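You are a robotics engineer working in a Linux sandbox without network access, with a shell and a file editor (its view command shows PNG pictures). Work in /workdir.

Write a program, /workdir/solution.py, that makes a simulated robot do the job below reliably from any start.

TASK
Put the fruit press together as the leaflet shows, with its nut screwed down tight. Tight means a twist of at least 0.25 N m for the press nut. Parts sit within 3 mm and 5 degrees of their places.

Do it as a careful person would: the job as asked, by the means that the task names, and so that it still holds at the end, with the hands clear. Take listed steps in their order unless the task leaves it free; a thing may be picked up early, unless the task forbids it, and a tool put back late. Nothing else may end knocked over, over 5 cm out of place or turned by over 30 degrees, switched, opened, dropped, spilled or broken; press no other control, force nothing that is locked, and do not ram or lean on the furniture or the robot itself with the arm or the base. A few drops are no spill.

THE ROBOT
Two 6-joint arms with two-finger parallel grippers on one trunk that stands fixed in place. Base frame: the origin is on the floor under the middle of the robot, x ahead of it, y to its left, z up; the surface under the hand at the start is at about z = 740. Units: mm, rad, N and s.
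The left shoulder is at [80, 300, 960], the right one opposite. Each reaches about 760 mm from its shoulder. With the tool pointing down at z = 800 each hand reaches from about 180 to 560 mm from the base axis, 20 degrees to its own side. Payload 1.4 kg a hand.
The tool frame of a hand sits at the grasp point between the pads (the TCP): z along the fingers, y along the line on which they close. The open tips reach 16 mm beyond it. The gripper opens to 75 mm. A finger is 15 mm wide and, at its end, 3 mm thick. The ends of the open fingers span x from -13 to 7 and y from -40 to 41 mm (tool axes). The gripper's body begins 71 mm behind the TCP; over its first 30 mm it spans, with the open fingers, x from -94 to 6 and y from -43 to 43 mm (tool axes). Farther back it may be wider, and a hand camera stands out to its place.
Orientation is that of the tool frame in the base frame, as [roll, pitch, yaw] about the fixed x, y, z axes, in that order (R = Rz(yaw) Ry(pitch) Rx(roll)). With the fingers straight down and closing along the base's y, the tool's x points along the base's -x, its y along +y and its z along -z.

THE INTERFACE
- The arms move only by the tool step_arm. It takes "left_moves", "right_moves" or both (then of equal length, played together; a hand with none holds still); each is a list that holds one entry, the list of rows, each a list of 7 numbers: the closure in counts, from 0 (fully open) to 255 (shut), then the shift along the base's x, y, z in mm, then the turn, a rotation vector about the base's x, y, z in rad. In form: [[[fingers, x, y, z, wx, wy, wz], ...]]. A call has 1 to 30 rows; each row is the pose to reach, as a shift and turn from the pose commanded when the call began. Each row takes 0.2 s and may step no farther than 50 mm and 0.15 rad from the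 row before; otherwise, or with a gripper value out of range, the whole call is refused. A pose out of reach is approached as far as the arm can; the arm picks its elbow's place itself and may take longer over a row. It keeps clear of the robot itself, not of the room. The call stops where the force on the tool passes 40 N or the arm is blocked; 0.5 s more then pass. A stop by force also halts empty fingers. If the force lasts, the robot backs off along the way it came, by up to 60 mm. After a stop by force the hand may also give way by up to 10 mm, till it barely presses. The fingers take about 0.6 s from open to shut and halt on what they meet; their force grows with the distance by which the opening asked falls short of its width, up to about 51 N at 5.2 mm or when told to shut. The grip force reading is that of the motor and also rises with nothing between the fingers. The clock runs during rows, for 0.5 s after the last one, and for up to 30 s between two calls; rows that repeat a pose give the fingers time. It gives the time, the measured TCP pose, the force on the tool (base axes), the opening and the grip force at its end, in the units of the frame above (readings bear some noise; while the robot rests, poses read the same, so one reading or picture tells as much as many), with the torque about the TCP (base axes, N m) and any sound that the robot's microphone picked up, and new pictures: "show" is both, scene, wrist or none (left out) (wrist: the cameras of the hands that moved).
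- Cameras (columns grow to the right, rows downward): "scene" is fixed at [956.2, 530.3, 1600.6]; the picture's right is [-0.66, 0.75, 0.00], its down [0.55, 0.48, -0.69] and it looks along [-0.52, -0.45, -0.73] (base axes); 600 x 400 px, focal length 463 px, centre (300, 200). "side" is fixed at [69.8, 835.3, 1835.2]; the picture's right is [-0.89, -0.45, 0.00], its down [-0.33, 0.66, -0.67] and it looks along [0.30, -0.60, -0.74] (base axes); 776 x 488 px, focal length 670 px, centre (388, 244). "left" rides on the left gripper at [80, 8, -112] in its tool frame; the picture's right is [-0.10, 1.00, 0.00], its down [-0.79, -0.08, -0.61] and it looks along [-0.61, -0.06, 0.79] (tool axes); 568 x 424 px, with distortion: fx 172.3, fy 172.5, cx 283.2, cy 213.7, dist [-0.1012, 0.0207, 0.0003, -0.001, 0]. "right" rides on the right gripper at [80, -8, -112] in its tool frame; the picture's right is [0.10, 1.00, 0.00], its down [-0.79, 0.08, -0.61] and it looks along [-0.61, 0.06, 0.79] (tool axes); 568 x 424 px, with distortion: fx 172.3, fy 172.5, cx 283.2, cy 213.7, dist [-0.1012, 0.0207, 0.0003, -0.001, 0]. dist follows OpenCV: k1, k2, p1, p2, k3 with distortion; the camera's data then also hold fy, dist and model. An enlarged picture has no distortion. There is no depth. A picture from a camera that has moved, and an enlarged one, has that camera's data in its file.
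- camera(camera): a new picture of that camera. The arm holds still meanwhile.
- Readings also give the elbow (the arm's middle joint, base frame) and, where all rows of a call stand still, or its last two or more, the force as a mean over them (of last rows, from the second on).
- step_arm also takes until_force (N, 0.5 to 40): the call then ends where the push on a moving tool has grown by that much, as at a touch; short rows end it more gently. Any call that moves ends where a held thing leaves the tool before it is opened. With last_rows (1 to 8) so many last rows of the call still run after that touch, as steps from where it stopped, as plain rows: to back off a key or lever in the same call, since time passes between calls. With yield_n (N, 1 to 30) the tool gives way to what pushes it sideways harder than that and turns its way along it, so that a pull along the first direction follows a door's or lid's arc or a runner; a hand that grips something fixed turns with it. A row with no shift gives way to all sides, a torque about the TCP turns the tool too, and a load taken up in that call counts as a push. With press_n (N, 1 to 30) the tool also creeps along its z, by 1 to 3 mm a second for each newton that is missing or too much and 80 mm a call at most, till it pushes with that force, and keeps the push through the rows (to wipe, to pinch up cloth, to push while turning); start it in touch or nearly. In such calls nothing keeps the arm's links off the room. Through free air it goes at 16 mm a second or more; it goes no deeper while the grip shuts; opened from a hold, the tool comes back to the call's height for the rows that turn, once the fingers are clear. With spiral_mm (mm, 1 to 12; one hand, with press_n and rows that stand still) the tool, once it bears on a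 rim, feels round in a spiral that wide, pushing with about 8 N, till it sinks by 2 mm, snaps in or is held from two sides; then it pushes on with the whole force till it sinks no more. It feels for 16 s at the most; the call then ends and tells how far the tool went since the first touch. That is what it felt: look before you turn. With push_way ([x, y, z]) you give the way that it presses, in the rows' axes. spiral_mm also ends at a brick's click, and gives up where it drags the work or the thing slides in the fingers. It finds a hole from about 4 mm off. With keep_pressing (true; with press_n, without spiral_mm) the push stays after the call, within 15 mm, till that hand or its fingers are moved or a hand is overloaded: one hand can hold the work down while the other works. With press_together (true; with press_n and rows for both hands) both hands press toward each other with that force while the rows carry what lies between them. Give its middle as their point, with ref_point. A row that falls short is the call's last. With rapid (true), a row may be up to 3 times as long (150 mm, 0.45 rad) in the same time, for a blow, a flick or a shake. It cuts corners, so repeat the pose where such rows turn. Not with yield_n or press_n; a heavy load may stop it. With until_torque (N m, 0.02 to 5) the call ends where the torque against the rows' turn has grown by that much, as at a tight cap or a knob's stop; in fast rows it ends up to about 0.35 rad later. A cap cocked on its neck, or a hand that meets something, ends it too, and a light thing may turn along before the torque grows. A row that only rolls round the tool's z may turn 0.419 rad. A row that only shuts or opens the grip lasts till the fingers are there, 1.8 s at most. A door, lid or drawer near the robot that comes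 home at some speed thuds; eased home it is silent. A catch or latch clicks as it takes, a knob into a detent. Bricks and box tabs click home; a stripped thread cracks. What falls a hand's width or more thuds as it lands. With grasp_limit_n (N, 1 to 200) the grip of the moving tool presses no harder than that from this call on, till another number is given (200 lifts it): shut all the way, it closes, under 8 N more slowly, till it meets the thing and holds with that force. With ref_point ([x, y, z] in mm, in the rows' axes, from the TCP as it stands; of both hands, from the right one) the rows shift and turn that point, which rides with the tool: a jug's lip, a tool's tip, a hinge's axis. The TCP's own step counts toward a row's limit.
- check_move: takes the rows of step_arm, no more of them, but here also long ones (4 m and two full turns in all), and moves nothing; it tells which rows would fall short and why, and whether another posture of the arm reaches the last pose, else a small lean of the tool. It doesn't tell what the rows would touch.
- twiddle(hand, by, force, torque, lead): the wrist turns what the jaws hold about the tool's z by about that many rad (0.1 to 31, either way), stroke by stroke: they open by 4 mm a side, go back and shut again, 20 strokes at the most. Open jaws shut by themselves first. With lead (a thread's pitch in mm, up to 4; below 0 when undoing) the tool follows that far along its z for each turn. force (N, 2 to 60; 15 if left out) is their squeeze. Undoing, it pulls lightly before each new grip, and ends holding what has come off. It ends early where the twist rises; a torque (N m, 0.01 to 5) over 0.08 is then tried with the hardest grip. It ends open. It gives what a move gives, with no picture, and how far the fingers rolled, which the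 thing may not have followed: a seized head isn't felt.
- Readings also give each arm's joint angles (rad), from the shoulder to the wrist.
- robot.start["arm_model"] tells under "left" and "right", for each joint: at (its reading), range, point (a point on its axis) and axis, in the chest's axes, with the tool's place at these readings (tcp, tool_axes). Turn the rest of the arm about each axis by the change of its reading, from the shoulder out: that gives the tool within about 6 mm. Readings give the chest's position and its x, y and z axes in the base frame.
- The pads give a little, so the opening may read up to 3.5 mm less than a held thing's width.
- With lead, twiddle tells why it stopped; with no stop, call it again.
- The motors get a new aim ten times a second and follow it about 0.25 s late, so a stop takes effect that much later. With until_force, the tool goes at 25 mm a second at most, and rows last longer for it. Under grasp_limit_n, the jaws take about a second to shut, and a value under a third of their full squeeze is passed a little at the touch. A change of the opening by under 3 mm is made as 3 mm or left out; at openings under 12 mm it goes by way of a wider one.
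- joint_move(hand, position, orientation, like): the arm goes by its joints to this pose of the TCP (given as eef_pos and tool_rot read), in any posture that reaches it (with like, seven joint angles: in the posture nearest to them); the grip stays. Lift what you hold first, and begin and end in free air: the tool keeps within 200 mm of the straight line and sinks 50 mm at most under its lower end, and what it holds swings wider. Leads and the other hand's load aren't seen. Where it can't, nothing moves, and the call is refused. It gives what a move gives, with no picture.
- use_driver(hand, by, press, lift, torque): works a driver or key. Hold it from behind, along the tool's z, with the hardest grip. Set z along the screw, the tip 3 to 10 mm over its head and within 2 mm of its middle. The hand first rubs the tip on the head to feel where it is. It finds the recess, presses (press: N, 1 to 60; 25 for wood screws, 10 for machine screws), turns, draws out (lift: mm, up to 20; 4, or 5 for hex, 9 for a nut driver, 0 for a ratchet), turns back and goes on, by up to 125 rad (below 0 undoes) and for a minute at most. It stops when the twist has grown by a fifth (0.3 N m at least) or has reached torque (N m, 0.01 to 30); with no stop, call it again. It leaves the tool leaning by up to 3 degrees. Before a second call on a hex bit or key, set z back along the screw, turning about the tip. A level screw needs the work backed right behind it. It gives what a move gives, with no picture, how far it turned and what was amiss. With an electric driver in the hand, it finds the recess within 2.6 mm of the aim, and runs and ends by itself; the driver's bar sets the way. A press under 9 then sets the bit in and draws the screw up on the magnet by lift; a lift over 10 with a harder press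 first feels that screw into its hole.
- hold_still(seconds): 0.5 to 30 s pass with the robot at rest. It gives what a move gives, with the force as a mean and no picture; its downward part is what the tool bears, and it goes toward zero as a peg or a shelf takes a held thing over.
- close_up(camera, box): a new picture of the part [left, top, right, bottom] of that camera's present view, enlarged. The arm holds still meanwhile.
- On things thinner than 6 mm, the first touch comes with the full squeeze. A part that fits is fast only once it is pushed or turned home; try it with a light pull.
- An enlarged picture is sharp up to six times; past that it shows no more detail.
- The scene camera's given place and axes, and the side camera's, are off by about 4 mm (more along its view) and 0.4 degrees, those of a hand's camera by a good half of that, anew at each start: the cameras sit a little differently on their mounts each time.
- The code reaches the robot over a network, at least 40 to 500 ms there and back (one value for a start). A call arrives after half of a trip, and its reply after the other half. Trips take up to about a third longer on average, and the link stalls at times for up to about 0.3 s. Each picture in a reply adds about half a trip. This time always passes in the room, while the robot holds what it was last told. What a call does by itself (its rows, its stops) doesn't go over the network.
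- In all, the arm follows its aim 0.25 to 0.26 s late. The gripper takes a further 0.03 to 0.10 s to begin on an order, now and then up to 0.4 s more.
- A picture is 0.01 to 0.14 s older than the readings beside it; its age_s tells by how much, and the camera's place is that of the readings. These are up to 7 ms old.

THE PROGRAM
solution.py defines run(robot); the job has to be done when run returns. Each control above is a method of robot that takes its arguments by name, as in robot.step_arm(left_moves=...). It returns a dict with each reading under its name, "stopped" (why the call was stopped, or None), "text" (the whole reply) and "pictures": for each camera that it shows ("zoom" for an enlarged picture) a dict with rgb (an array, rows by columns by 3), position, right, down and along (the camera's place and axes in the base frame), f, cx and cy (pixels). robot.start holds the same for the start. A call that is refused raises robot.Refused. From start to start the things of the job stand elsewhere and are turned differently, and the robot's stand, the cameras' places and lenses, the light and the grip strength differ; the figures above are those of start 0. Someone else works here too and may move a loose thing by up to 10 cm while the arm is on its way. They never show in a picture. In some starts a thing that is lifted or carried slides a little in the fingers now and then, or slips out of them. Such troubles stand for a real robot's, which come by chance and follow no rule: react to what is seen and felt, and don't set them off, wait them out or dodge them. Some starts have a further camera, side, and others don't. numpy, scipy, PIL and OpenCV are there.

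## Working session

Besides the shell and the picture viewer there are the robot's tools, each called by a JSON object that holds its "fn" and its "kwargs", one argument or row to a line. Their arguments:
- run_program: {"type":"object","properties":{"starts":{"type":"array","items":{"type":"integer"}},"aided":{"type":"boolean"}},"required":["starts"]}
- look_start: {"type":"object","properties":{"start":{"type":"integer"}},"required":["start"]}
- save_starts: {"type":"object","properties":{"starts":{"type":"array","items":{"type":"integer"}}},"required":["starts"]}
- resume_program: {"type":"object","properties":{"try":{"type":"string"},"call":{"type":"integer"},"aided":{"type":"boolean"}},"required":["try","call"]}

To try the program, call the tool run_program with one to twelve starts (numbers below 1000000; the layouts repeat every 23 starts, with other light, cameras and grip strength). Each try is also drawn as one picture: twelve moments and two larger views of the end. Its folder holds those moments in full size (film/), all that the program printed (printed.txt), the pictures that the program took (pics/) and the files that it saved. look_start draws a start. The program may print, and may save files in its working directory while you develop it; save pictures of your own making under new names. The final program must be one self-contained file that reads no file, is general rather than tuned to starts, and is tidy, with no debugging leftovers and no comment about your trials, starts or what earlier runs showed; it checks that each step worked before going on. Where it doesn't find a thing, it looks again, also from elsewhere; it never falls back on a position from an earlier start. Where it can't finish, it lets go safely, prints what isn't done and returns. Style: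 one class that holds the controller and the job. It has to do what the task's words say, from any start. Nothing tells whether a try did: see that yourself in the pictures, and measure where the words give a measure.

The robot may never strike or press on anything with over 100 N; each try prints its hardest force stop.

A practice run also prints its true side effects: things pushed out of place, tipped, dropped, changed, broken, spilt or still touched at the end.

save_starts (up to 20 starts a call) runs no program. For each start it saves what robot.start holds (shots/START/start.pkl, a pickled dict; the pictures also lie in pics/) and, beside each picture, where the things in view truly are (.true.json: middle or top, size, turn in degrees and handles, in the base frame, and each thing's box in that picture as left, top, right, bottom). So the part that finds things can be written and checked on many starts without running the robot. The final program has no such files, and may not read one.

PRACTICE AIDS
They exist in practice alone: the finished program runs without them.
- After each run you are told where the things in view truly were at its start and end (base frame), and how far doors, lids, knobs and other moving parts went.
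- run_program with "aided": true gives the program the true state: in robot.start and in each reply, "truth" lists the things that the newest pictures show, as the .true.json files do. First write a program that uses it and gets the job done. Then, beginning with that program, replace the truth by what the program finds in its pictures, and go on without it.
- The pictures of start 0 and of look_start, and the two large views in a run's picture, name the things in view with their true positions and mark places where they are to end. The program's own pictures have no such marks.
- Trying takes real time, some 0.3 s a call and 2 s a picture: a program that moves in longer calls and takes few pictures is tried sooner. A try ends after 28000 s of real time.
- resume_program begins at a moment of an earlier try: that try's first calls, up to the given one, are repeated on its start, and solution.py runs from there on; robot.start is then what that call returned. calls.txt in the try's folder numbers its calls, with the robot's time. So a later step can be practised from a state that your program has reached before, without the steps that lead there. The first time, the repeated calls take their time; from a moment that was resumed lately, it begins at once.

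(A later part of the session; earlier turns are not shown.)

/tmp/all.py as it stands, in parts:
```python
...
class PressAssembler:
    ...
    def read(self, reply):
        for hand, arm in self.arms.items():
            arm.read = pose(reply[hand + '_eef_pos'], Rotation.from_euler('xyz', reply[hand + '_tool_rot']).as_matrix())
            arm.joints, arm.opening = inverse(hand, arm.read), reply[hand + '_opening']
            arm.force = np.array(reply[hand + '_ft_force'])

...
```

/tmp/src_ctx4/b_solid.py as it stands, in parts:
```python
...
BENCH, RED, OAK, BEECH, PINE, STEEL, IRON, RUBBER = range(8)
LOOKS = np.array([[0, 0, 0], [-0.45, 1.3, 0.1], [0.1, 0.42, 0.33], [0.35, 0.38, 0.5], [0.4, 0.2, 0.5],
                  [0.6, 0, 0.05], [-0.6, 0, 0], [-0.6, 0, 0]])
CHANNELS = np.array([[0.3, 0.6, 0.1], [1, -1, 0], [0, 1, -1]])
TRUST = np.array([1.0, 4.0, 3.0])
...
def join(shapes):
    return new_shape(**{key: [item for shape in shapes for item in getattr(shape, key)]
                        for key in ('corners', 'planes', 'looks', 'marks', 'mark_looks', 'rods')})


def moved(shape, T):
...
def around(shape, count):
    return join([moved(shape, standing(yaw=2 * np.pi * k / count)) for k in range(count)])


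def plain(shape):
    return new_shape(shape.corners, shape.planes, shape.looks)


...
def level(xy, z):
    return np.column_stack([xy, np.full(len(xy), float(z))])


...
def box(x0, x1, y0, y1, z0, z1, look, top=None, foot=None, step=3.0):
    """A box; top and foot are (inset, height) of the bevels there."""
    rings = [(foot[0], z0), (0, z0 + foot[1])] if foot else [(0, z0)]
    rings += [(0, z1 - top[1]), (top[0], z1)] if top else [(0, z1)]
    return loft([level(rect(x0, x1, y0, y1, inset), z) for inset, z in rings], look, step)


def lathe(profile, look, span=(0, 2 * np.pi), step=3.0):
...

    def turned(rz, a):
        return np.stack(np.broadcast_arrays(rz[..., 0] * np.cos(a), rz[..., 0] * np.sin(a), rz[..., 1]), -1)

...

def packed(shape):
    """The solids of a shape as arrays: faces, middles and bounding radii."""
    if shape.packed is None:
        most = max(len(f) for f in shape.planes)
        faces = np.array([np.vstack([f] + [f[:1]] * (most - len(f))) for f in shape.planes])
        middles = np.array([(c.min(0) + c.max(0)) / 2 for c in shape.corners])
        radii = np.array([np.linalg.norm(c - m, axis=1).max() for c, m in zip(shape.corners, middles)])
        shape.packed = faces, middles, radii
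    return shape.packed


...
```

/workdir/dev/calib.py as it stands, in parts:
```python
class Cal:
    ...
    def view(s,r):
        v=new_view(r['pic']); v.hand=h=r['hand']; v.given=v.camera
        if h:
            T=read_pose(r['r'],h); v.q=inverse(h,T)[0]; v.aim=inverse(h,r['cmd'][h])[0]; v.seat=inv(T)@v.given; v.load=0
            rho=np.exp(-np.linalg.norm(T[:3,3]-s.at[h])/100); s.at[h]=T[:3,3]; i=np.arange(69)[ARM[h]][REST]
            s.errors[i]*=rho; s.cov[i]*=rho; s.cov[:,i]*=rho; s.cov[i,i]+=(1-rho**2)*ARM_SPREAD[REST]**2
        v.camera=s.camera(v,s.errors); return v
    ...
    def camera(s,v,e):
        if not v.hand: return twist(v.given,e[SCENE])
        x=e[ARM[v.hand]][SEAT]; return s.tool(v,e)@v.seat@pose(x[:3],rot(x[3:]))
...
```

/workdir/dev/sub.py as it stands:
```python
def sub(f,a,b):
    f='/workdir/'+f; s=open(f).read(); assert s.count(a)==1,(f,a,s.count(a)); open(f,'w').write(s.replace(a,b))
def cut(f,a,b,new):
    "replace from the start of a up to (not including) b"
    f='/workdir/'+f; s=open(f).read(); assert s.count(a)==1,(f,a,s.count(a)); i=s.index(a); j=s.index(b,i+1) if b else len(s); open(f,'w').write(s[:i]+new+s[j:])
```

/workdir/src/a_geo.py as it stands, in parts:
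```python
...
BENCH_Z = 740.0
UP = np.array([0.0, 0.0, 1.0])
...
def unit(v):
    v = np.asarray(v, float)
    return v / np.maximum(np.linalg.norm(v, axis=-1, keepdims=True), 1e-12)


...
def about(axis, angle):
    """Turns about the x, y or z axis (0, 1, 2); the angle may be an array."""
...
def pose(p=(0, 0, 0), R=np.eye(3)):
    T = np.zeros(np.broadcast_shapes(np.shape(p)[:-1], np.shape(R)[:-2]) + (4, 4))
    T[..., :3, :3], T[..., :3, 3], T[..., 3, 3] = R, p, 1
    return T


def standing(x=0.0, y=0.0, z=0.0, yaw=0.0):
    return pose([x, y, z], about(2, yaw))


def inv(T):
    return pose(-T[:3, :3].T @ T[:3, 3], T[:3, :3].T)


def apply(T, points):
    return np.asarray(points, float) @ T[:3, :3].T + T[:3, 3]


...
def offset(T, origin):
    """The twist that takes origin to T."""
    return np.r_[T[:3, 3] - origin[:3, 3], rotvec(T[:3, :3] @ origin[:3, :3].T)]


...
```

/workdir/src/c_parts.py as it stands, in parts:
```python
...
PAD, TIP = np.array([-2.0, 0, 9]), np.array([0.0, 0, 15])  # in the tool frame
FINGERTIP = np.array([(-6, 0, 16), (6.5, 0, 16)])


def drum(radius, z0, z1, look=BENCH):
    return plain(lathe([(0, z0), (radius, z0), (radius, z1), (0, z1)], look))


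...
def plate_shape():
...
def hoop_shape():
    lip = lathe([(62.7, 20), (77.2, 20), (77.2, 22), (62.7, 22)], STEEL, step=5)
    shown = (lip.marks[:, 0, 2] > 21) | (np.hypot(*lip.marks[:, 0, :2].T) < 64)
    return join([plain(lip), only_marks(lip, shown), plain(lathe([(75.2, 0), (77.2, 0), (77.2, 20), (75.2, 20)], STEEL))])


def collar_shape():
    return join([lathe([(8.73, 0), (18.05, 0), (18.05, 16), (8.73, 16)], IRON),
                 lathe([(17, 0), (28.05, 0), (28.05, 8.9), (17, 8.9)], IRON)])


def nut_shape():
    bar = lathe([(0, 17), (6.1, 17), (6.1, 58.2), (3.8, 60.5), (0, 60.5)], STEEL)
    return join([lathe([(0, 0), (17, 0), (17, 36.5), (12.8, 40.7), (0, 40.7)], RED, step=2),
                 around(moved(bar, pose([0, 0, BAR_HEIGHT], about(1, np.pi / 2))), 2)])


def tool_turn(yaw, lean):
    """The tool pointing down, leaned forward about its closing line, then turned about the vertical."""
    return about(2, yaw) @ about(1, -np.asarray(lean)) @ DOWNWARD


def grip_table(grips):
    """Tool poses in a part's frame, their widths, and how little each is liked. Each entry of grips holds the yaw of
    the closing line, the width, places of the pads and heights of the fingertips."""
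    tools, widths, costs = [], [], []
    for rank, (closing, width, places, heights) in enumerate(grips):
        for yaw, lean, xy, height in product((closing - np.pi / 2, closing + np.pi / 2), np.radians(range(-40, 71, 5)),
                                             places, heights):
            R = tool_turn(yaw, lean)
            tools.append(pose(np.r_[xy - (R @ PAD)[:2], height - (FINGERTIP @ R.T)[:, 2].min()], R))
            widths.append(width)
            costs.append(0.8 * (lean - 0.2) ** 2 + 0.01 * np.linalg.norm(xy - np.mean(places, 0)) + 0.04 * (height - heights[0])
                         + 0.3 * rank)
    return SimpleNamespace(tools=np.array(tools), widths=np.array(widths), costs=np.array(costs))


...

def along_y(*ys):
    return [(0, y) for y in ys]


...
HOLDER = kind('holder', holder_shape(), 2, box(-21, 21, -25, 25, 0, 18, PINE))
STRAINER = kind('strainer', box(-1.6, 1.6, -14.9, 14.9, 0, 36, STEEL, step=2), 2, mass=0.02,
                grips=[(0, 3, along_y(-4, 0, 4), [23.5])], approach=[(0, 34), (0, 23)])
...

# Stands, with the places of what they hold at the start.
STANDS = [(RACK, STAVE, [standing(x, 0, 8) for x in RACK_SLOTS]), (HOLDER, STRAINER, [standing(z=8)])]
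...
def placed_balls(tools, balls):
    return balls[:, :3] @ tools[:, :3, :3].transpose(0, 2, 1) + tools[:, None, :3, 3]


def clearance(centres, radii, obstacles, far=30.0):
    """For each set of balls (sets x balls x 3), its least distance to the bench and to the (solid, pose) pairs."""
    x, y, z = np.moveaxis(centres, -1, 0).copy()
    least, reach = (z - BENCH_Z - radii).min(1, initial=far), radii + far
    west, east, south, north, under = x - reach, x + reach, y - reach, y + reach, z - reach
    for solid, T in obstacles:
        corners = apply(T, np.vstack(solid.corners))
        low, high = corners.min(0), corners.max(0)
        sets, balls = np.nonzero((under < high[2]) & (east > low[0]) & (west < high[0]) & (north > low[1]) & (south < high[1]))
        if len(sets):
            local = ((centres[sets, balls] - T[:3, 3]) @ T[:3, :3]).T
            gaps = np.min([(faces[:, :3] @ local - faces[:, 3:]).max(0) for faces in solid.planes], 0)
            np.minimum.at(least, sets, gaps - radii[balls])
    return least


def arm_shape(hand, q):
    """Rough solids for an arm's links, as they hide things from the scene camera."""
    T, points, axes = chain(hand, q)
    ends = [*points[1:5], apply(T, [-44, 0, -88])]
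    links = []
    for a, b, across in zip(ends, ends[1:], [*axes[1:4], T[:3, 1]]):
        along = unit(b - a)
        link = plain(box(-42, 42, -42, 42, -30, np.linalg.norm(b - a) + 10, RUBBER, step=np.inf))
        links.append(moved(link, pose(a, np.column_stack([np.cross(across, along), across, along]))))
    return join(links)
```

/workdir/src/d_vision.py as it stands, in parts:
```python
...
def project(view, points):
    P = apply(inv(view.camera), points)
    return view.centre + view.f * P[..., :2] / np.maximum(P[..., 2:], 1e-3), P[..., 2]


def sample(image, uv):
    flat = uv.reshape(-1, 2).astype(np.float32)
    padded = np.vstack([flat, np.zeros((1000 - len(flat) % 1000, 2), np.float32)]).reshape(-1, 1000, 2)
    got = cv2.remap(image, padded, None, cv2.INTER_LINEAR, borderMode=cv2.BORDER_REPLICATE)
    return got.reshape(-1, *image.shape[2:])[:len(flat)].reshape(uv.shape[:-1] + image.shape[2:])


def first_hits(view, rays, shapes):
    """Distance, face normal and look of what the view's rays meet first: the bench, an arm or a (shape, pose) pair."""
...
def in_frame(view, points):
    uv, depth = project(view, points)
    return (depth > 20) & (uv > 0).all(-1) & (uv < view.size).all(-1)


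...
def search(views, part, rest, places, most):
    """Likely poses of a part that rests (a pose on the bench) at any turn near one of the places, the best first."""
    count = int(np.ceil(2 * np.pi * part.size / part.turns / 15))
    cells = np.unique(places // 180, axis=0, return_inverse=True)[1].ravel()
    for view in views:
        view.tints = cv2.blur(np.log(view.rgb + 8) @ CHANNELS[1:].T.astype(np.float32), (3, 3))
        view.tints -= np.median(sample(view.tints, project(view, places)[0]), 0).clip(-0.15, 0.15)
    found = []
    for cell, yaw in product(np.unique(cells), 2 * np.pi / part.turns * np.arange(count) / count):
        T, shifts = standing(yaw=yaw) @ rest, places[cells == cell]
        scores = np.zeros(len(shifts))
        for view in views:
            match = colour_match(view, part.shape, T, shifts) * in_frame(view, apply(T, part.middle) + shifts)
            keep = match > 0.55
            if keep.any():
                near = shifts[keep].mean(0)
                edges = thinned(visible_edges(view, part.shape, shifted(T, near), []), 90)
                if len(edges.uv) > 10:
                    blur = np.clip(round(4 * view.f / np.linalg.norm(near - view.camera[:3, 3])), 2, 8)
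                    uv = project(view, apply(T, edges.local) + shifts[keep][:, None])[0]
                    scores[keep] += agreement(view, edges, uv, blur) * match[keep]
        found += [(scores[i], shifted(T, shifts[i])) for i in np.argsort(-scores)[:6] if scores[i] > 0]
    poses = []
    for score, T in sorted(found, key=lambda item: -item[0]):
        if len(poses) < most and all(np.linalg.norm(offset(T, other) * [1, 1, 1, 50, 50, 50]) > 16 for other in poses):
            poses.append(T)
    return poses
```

```bash
cd /workdir; cp -r src src_ctx6; cat > /tmp/e.py <<'E'
exec(open('/workdir/dev/sub.py').read())
cut('src/c_parts.py','def grip_table(grips):','def along_y(','''def grips(closing, width, places, heights, cost=0.0, rest=np.eye(4), skew=0.0):
    """Grips on a part that rests so: at that yaw of the closing line, with the pads over each of the places and the
    fingertips at each of the heights. With a skew the fingers come askew, and turn the part as they close. Each is the
    tool's pose in the part's frame and its opening as it comes, the same as it holds, and how little it is liked."""
    leans = np.radians(range(50, 76, 5) if skew else range(-50, 71, 5))
    for yaw, lean, xy, height in product((closing - np.pi / 2, closing + np.pi / 2), leans, places, heights):
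        come, hold = (inv(rest) @ pose(np.r_[xy - (R @ PAD)[:2], height - (FINGERTIP @ R.T)[:, 2].min()], R)
                      for R in tool_turn(np.array([yaw + skew, yaw]), lean))
        off_centre = np.linalg.norm(xy - np.mean(places, 0))
        yield (come, min(width + (40 if skew else GAP_TO_TAKE), 75), hold, width,
               cost + 0.8 * (lean - 0.2) ** 2 + 0.01 * off_centre + 0.04 * (height - heights[0]))


def kind(name, shape, turns, solid=None, mass=0.0, ways=(), approach=(), **traits):
    """A kind of part. turns: how often in a full turn it looks alike. solid: what stands in the hand's way. ways: the
    grips on it. approach: the stops (aside along its x, height) on the way into its place, the last one just over its
    guides. Further traits: fits, how often in a turn it fits its place; lying, the poses that it may fall over into;
    give, how far it may shift and swing in a sound grip; slides, whether its place leaves it play; drop, the height
    from which it is let go."""
    solid = solid or plain(shape)
    skin = np.vstack([shape.marks[:, 0]] + solid.corners)
    low, high = skin.min(0), skin.max(0)
    core = np.random.default_rng(0).uniform(low, high, (3000, 3))
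    part = SimpleNamespace(**{'fits': turns, 'lying': [], 'give': (1.5, 0.022), 'slides': False, 'drop': 0, **traits},
                           name=name, shape=shape, turns=turns, solid=solid, mass=mass,
                           skin=skin[np.unique((skin / 9).round(), axis=0, return_index=True)[1]],
                           core=core[gaps(shape, core) < 0][:60], middle=(low + high) / 2,
                           size=np.linalg.norm(high - low) / 2, approach=np.array([(x, 0, z) for x, z in approach]))
    part.rests = [pose(-part.middle * [1, 1, 0])] + part.lying
    part.likes = turned(turns)
    if part.lying:
        part.likes = np.vstack([part.likes, part.likes @ pose(2 * part.middle, about(0, np.pi))])
    columns = zip(*(grip for way in ways for grip in way))
    part.grips = SimpleNamespace(**dict(zip(('comes', 'spans', 'holds', 'widths', 'costs'), map(np.array, columns))))
    return part


def loaded(stand, part, places, turns=1):
    """A stand with parts at those places in it, as one thing to look for."""
    pieces = [(stand, np.eye(4))] + [(part, T) for T in places]
    return kind(part.name, join([moved(piece.shape, T) for piece, T in pieces]), turns, stand.solid, pieces=pieces)


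def tipped(axis, length, thickness):
    """The pose on the bench of a box of that length that has fallen over about that axis."""
    R = about(axis, np.pi / 2)
    return pose(thickness / 2 * UP - R @ (length / 2 * UP), R)


def along_x(*xs):
    return [(x, 0) for x in xs]


''')
cut('src/c_parts.py',"STRAINER = kind(","# Stands, with",'''STRAINER = kind('strainer', box(-1.6, 1.6, -14.9, 14.9, 0, 36, STEEL, step=2), 2, None, 0.02,
                [grips(0, 3, along_y(-4, 0, 4), [23.5]),
                 grips(np.pi / 2, 30, along_x(12, 9, 0), [0.6], 0.3, tipped(1, 36, 3.2))],
                [(0, 34), (0, 23)], lying=[tipped(1, 36, 3.2)], give=(1.0, 0.015))
PLATE = kind('half plate', plate_shape(), 1, None, 0.08,
             [grips(np.pi / 2, 24, along_x(22, 27, 33, 38, 42), [25, 29, 32]),
              grips(0, 34, [(33, y) for y in (-8, -4, 0, 4, 8)], [25, 29], 0.3),
              grips(np.pi / 2, 7, list(product((11, 17), (-42.6, 42.6))), [22], 0.6)],
             [(12, 40), (0, 25)], slides=True)
BLOCK = kind('block', box(-12, 12, -40.1, 40.1, 0, 66, BEECH), 2, None, 0.09,
             [grips(0, 24, along_y(-34, -30, -23, -12, 0, 12, 23, 30, 34), [42, 48, 53]),
              *(grips(0, 24, along_y(-33, 33), [48, 54], 1.0, skew=skew) for skew in (-np.pi / 4, np.pi / 4)),
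              grips(0, 66, along_y(28, 15, 0), [3, 8], 0.6, tipped(1, 66, 24))],
             [(8, 34), (0.5, 12)], lying=[tipped(0, 66, 80.2), tipped(1, 66, 24)], slides=True)
STAVE = kind('stave', box(-5.05, 5.05, -16.5, 16.5, 0, 100, OAK, top=(1.8, 2), foot=(1.8, 2)), 2, None, 0.025,
             [grips(0, 10, along_y(-6, -3, 0, 3, 6), [76, 80]), grips(np.pi / 2, 33, [(0, 0)], [78, 84], 0.3),
              grips(np.pi / 2, 33, along_x(40, 32, 16, 0), [1.5], 0.6, tipped(1, 100, 10.1)),
              grips(0, 10, along_y(16, 0), [16], 0.9, tipped(0, 100, 33))],
             [(0, 36), (0, 24)], lying=[tipped(1, 100, 10.1), tipped(0, 100, 33)], give=(0.7, 0.007))
HOOP = kind('hoop', hoop_shape(), 36, None, 0.2, [grips(0, 14.5, [(70, 0)], [10])], [(0, 34), (0, 23)],
            give=(1.5, 0.05), slides=True, drop=8)
COLLAR = kind('collar', collar_shape(), 24, join([drum(28, 0, 9), drum(18, 9, 16)]), 0.2,
              [grips(0, 36, [(0, 0)], [8.5])], [(0, 48), (0, 37)])
NUT = kind('nut', nut_shape(), 2, join([drum(17, 0, 41), box(-60.5, 60.5, -6, 6, 23.5, 35.7, STEEL)]), 0.29,
           [grips(np.pi / 2, 34, [(0, 0)], [14])], [(0, 19), (0, 9)], fits=24)

''')
sub('src/c_parts.py','''FINGERTIP = np.array([(-6, 0, 16), (6.5, 0, 16)])
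''','''FINGERTIP = np.array([(-6, 0, 16), (6.5, 0, 16)])
GAP_TO_TAKE, GAP_TO_LEAVE = 14.0, 8.0  # how much wider than a part the fingers open
''')
cut('src/c_parts.py','def clearance(centres','def arm_shape','''def clearance(centres, radii, obstacles, far=30.0, bench=1.0):
    """For each set of balls (sets x balls x 3), its least distance to the (solid, pose) pairs and to the bench, where
    the distance to the bench counts that many times."""
    x, y, z = np.moveaxis(centres, -1, 0).copy()
    least, reach = (bench * (z - BENCH_Z - radii)).min(1, initial=far), radii + far
    west, east, south, north, under = x - reach, x + reach, y - reach, y + reach, z - reach
    for solid, T in obstacles:
        corners = apply(T, np.vstack(solid.corners))
        low, high = corners.min(0), corners.max(0)
        near = (under < high[2]) & (east > low[0]) & (west < high[0]) & (north > low[1]) & (south < high[1])
        sets, balls = np.nonzero(near)
        if len(sets):
            np.minimum.at(least, sets, gaps(solid, apply(inv(T), centres[sets, balls])) - radii[balls])
    return least


def deck_room(tools):
    """How far tool poses stay out of the zone around its deck that the robot will not enter."""
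    points = placed_balls(tools.reshape(-1, 4, 4), np.array([(0, 0, 0), (-44, 50, -73), (-44, -50, -73), (86, 0, -118)]))
    beyond = np.maximum(np.abs(points) - [130, 380, 900], 0)
    return np.linalg.norm(beyond, axis=-1).min(1).reshape(tools.shape[:-2]) - 60


''')
sub('src/b_solid.py','''def packed(shape):''','''def gaps(shape, points):
    """About how far points lie outside a shape; below 0 inside."""
    return np.min([(faces[:, :3] @ points.T - faces[:, 3:]).max(0) for faces in shape.planes], 0)


def packed(shape):''')
sub('src/b_solid.py','''    return join([moved(shape, standing(yaw=2 * np.pi * k / count)) for k in range(count)])''','''    return join([moved(shape, T) for T in turned(count)])''')
s=open('/workdir/src/b_solid.py').read(); a=s.index('    def turned(rz, a):'); b=s.index('def gaps(')
s=s[:a]+s[a:b].replace('turned(','swung(')+s[b:]; open('/workdir/src/b_solid.py','w').write(s)
sub('src/a_geo.py','''def inv(T):''','''def turned(count):
    """That many even turns about the vertical."""
    return pose(R=about(2, 2 * np.pi * np.arange(count) / count))


def inv(T):''')
# vision
s=open('/workdir/src/d_vision.py').read()
s=s[:s.index('    poses = []\n    for score, T in sorted(found')]+'''    return distinct(part, [T for _, T in sorted(found, key=lambda item: -item[0])], most)


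def colour_gauge(view, part, others):
    """A function that tells for sets of points how much better (-1 to 1) a part there would explain the view's
    colours than the known things do."""
    pixels = np.mgrid[1:view.size[0] - 1:3, 1:view.size[1] - 1:3].transpose(1, 2, 0)
    flat = pixels.reshape(-1, 2)
    reach, _, look = first_hits(view, unit(level((flat - view.centre) / view.f, 1)) @ view.camera[:3, :3].T, others)
    shades = np.log(sample(cv2.blur(view.rgb, (3, 3)), flat) + 8) @ CHANNELS.T
    shades -= np.median(shades - LOOKS[look], 0)
    own, known, weights = LOOKS[part.shape.looks[0]], LOOKS[look], TRUST * [0.5, 1, 1]
    gain = np.minimum((shades - known) ** 2 @ weights, 1) - (shades - own) ** 2 @ weights
    gain = (gain / (np.minimum((own - known) ** 2 @ weights, 1) + 0.2)).clip(-1, 1)

    def gauge(points):
        cells = np.moveaxis(project(view, points)[0] // 3, -1, 0).clip(-1, 1000).astype(int)
        index = np.ravel_multi_index(cells, pixels.shape[:2], 'clip')
        shown = in_frame(view, points) & (np.linalg.norm(points - view.camera[:3, 3], axis=-1) < reach[index] + 2)
        return (gain[index] * shown).mean(-1)

    return gauge


def search_tumbled(gauge, part, places, most):
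    """Likely poses of a part in any attitude over the places, by a colour gauge, the best first."""
    rng = np.random.default_rng(0)
    points = np.vstack([places + height * UP for height in range(4, 170, 6)])
    points = points[np.argsort(-gauge(points[:, None]))[:400]]
    R = Rotation.random(8000, random_state=0).as_matrix()
    middles = rng.choice(points, len(R)) + np.einsum('nab,nb->na', R, part.middle - rng.choice(part.core, len(R)))

    def scores(middles, R):
        core = middles[..., None, :] + (part.core - part.middle) @ np.swapaxes(R, -1, -2)
        return gauge(core) - np.maximum(BENCH_Z - core[..., 2].min(-1), 0) / 50

    keep = np.argsort(-scores(middles, R))[:40]
    middles, R = middles[keep], R[keep]
    for spread in np.geomspace(8, 1, 12):
        steps = rng.normal(size=(2, 40, 50, 3)) * spread * np.linspace(0, 1, 50)[:, None]
        middles = middles[:, None] + steps[0]
        R = Rotation.from_rotvec(steps[1].reshape(-1, 3) / 20).as_matrix().reshape(40, 50, 3, 3) @ R[:, None]
        best = np.arange(40), scores(middles, R).argmax(1)
        middles, R = middles[best], R[best]
    return distinct(part, pose(middles - R @ part.middle, R)[np.argsort(-scores(middles, R))], most)


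def apart(part, T, S):
    """The twist of a part's middle from the pose S to T, of which it takes the likeness nearest to S."""
    likes = T @ part.likes @ pose(part.middle)
    return offset(likes[np.argmax((likes[:, :3, :3] * S[:3, :3]).sum((1, 2)))], S @ pose(part.middle))


def distinct(part, poses, most):
    chosen = []
    for T in poses:
        if len(chosen) < most and all(np.linalg.norm(apart(part, T, S) * [1, 1, 1, 50, 50, 50]) > 16 for S in chosen):
            chosen.append(T)
    return chosen
'''
open('/workdir/src/d_vision.py','w').write(s)
E
python /tmp/e.py; grep -n "likes(" src/*.py
```

```text
src/e_job.py:355:                found = max((fit([view], BASE.shape, S, doubt(4, 4, 0.02, 0.05), []) for S in likes(T, 30)),
src/f_job.py:64:        return [self.rate(hand, thing.part, likes(T, thing.part.turns), [HOVER * UP], GAP_TO_TAKE, self.obstacles(thing))
src/f_job.py:68:        return [self.rate(hand, part, likes(T, part.fits), approach @ T[:3, :3].T, GAP_TO_LEAVE, self.obstacles(but))
src/f_job.py:316:                for T in likes(pose(centre), 48)[:24]]
```

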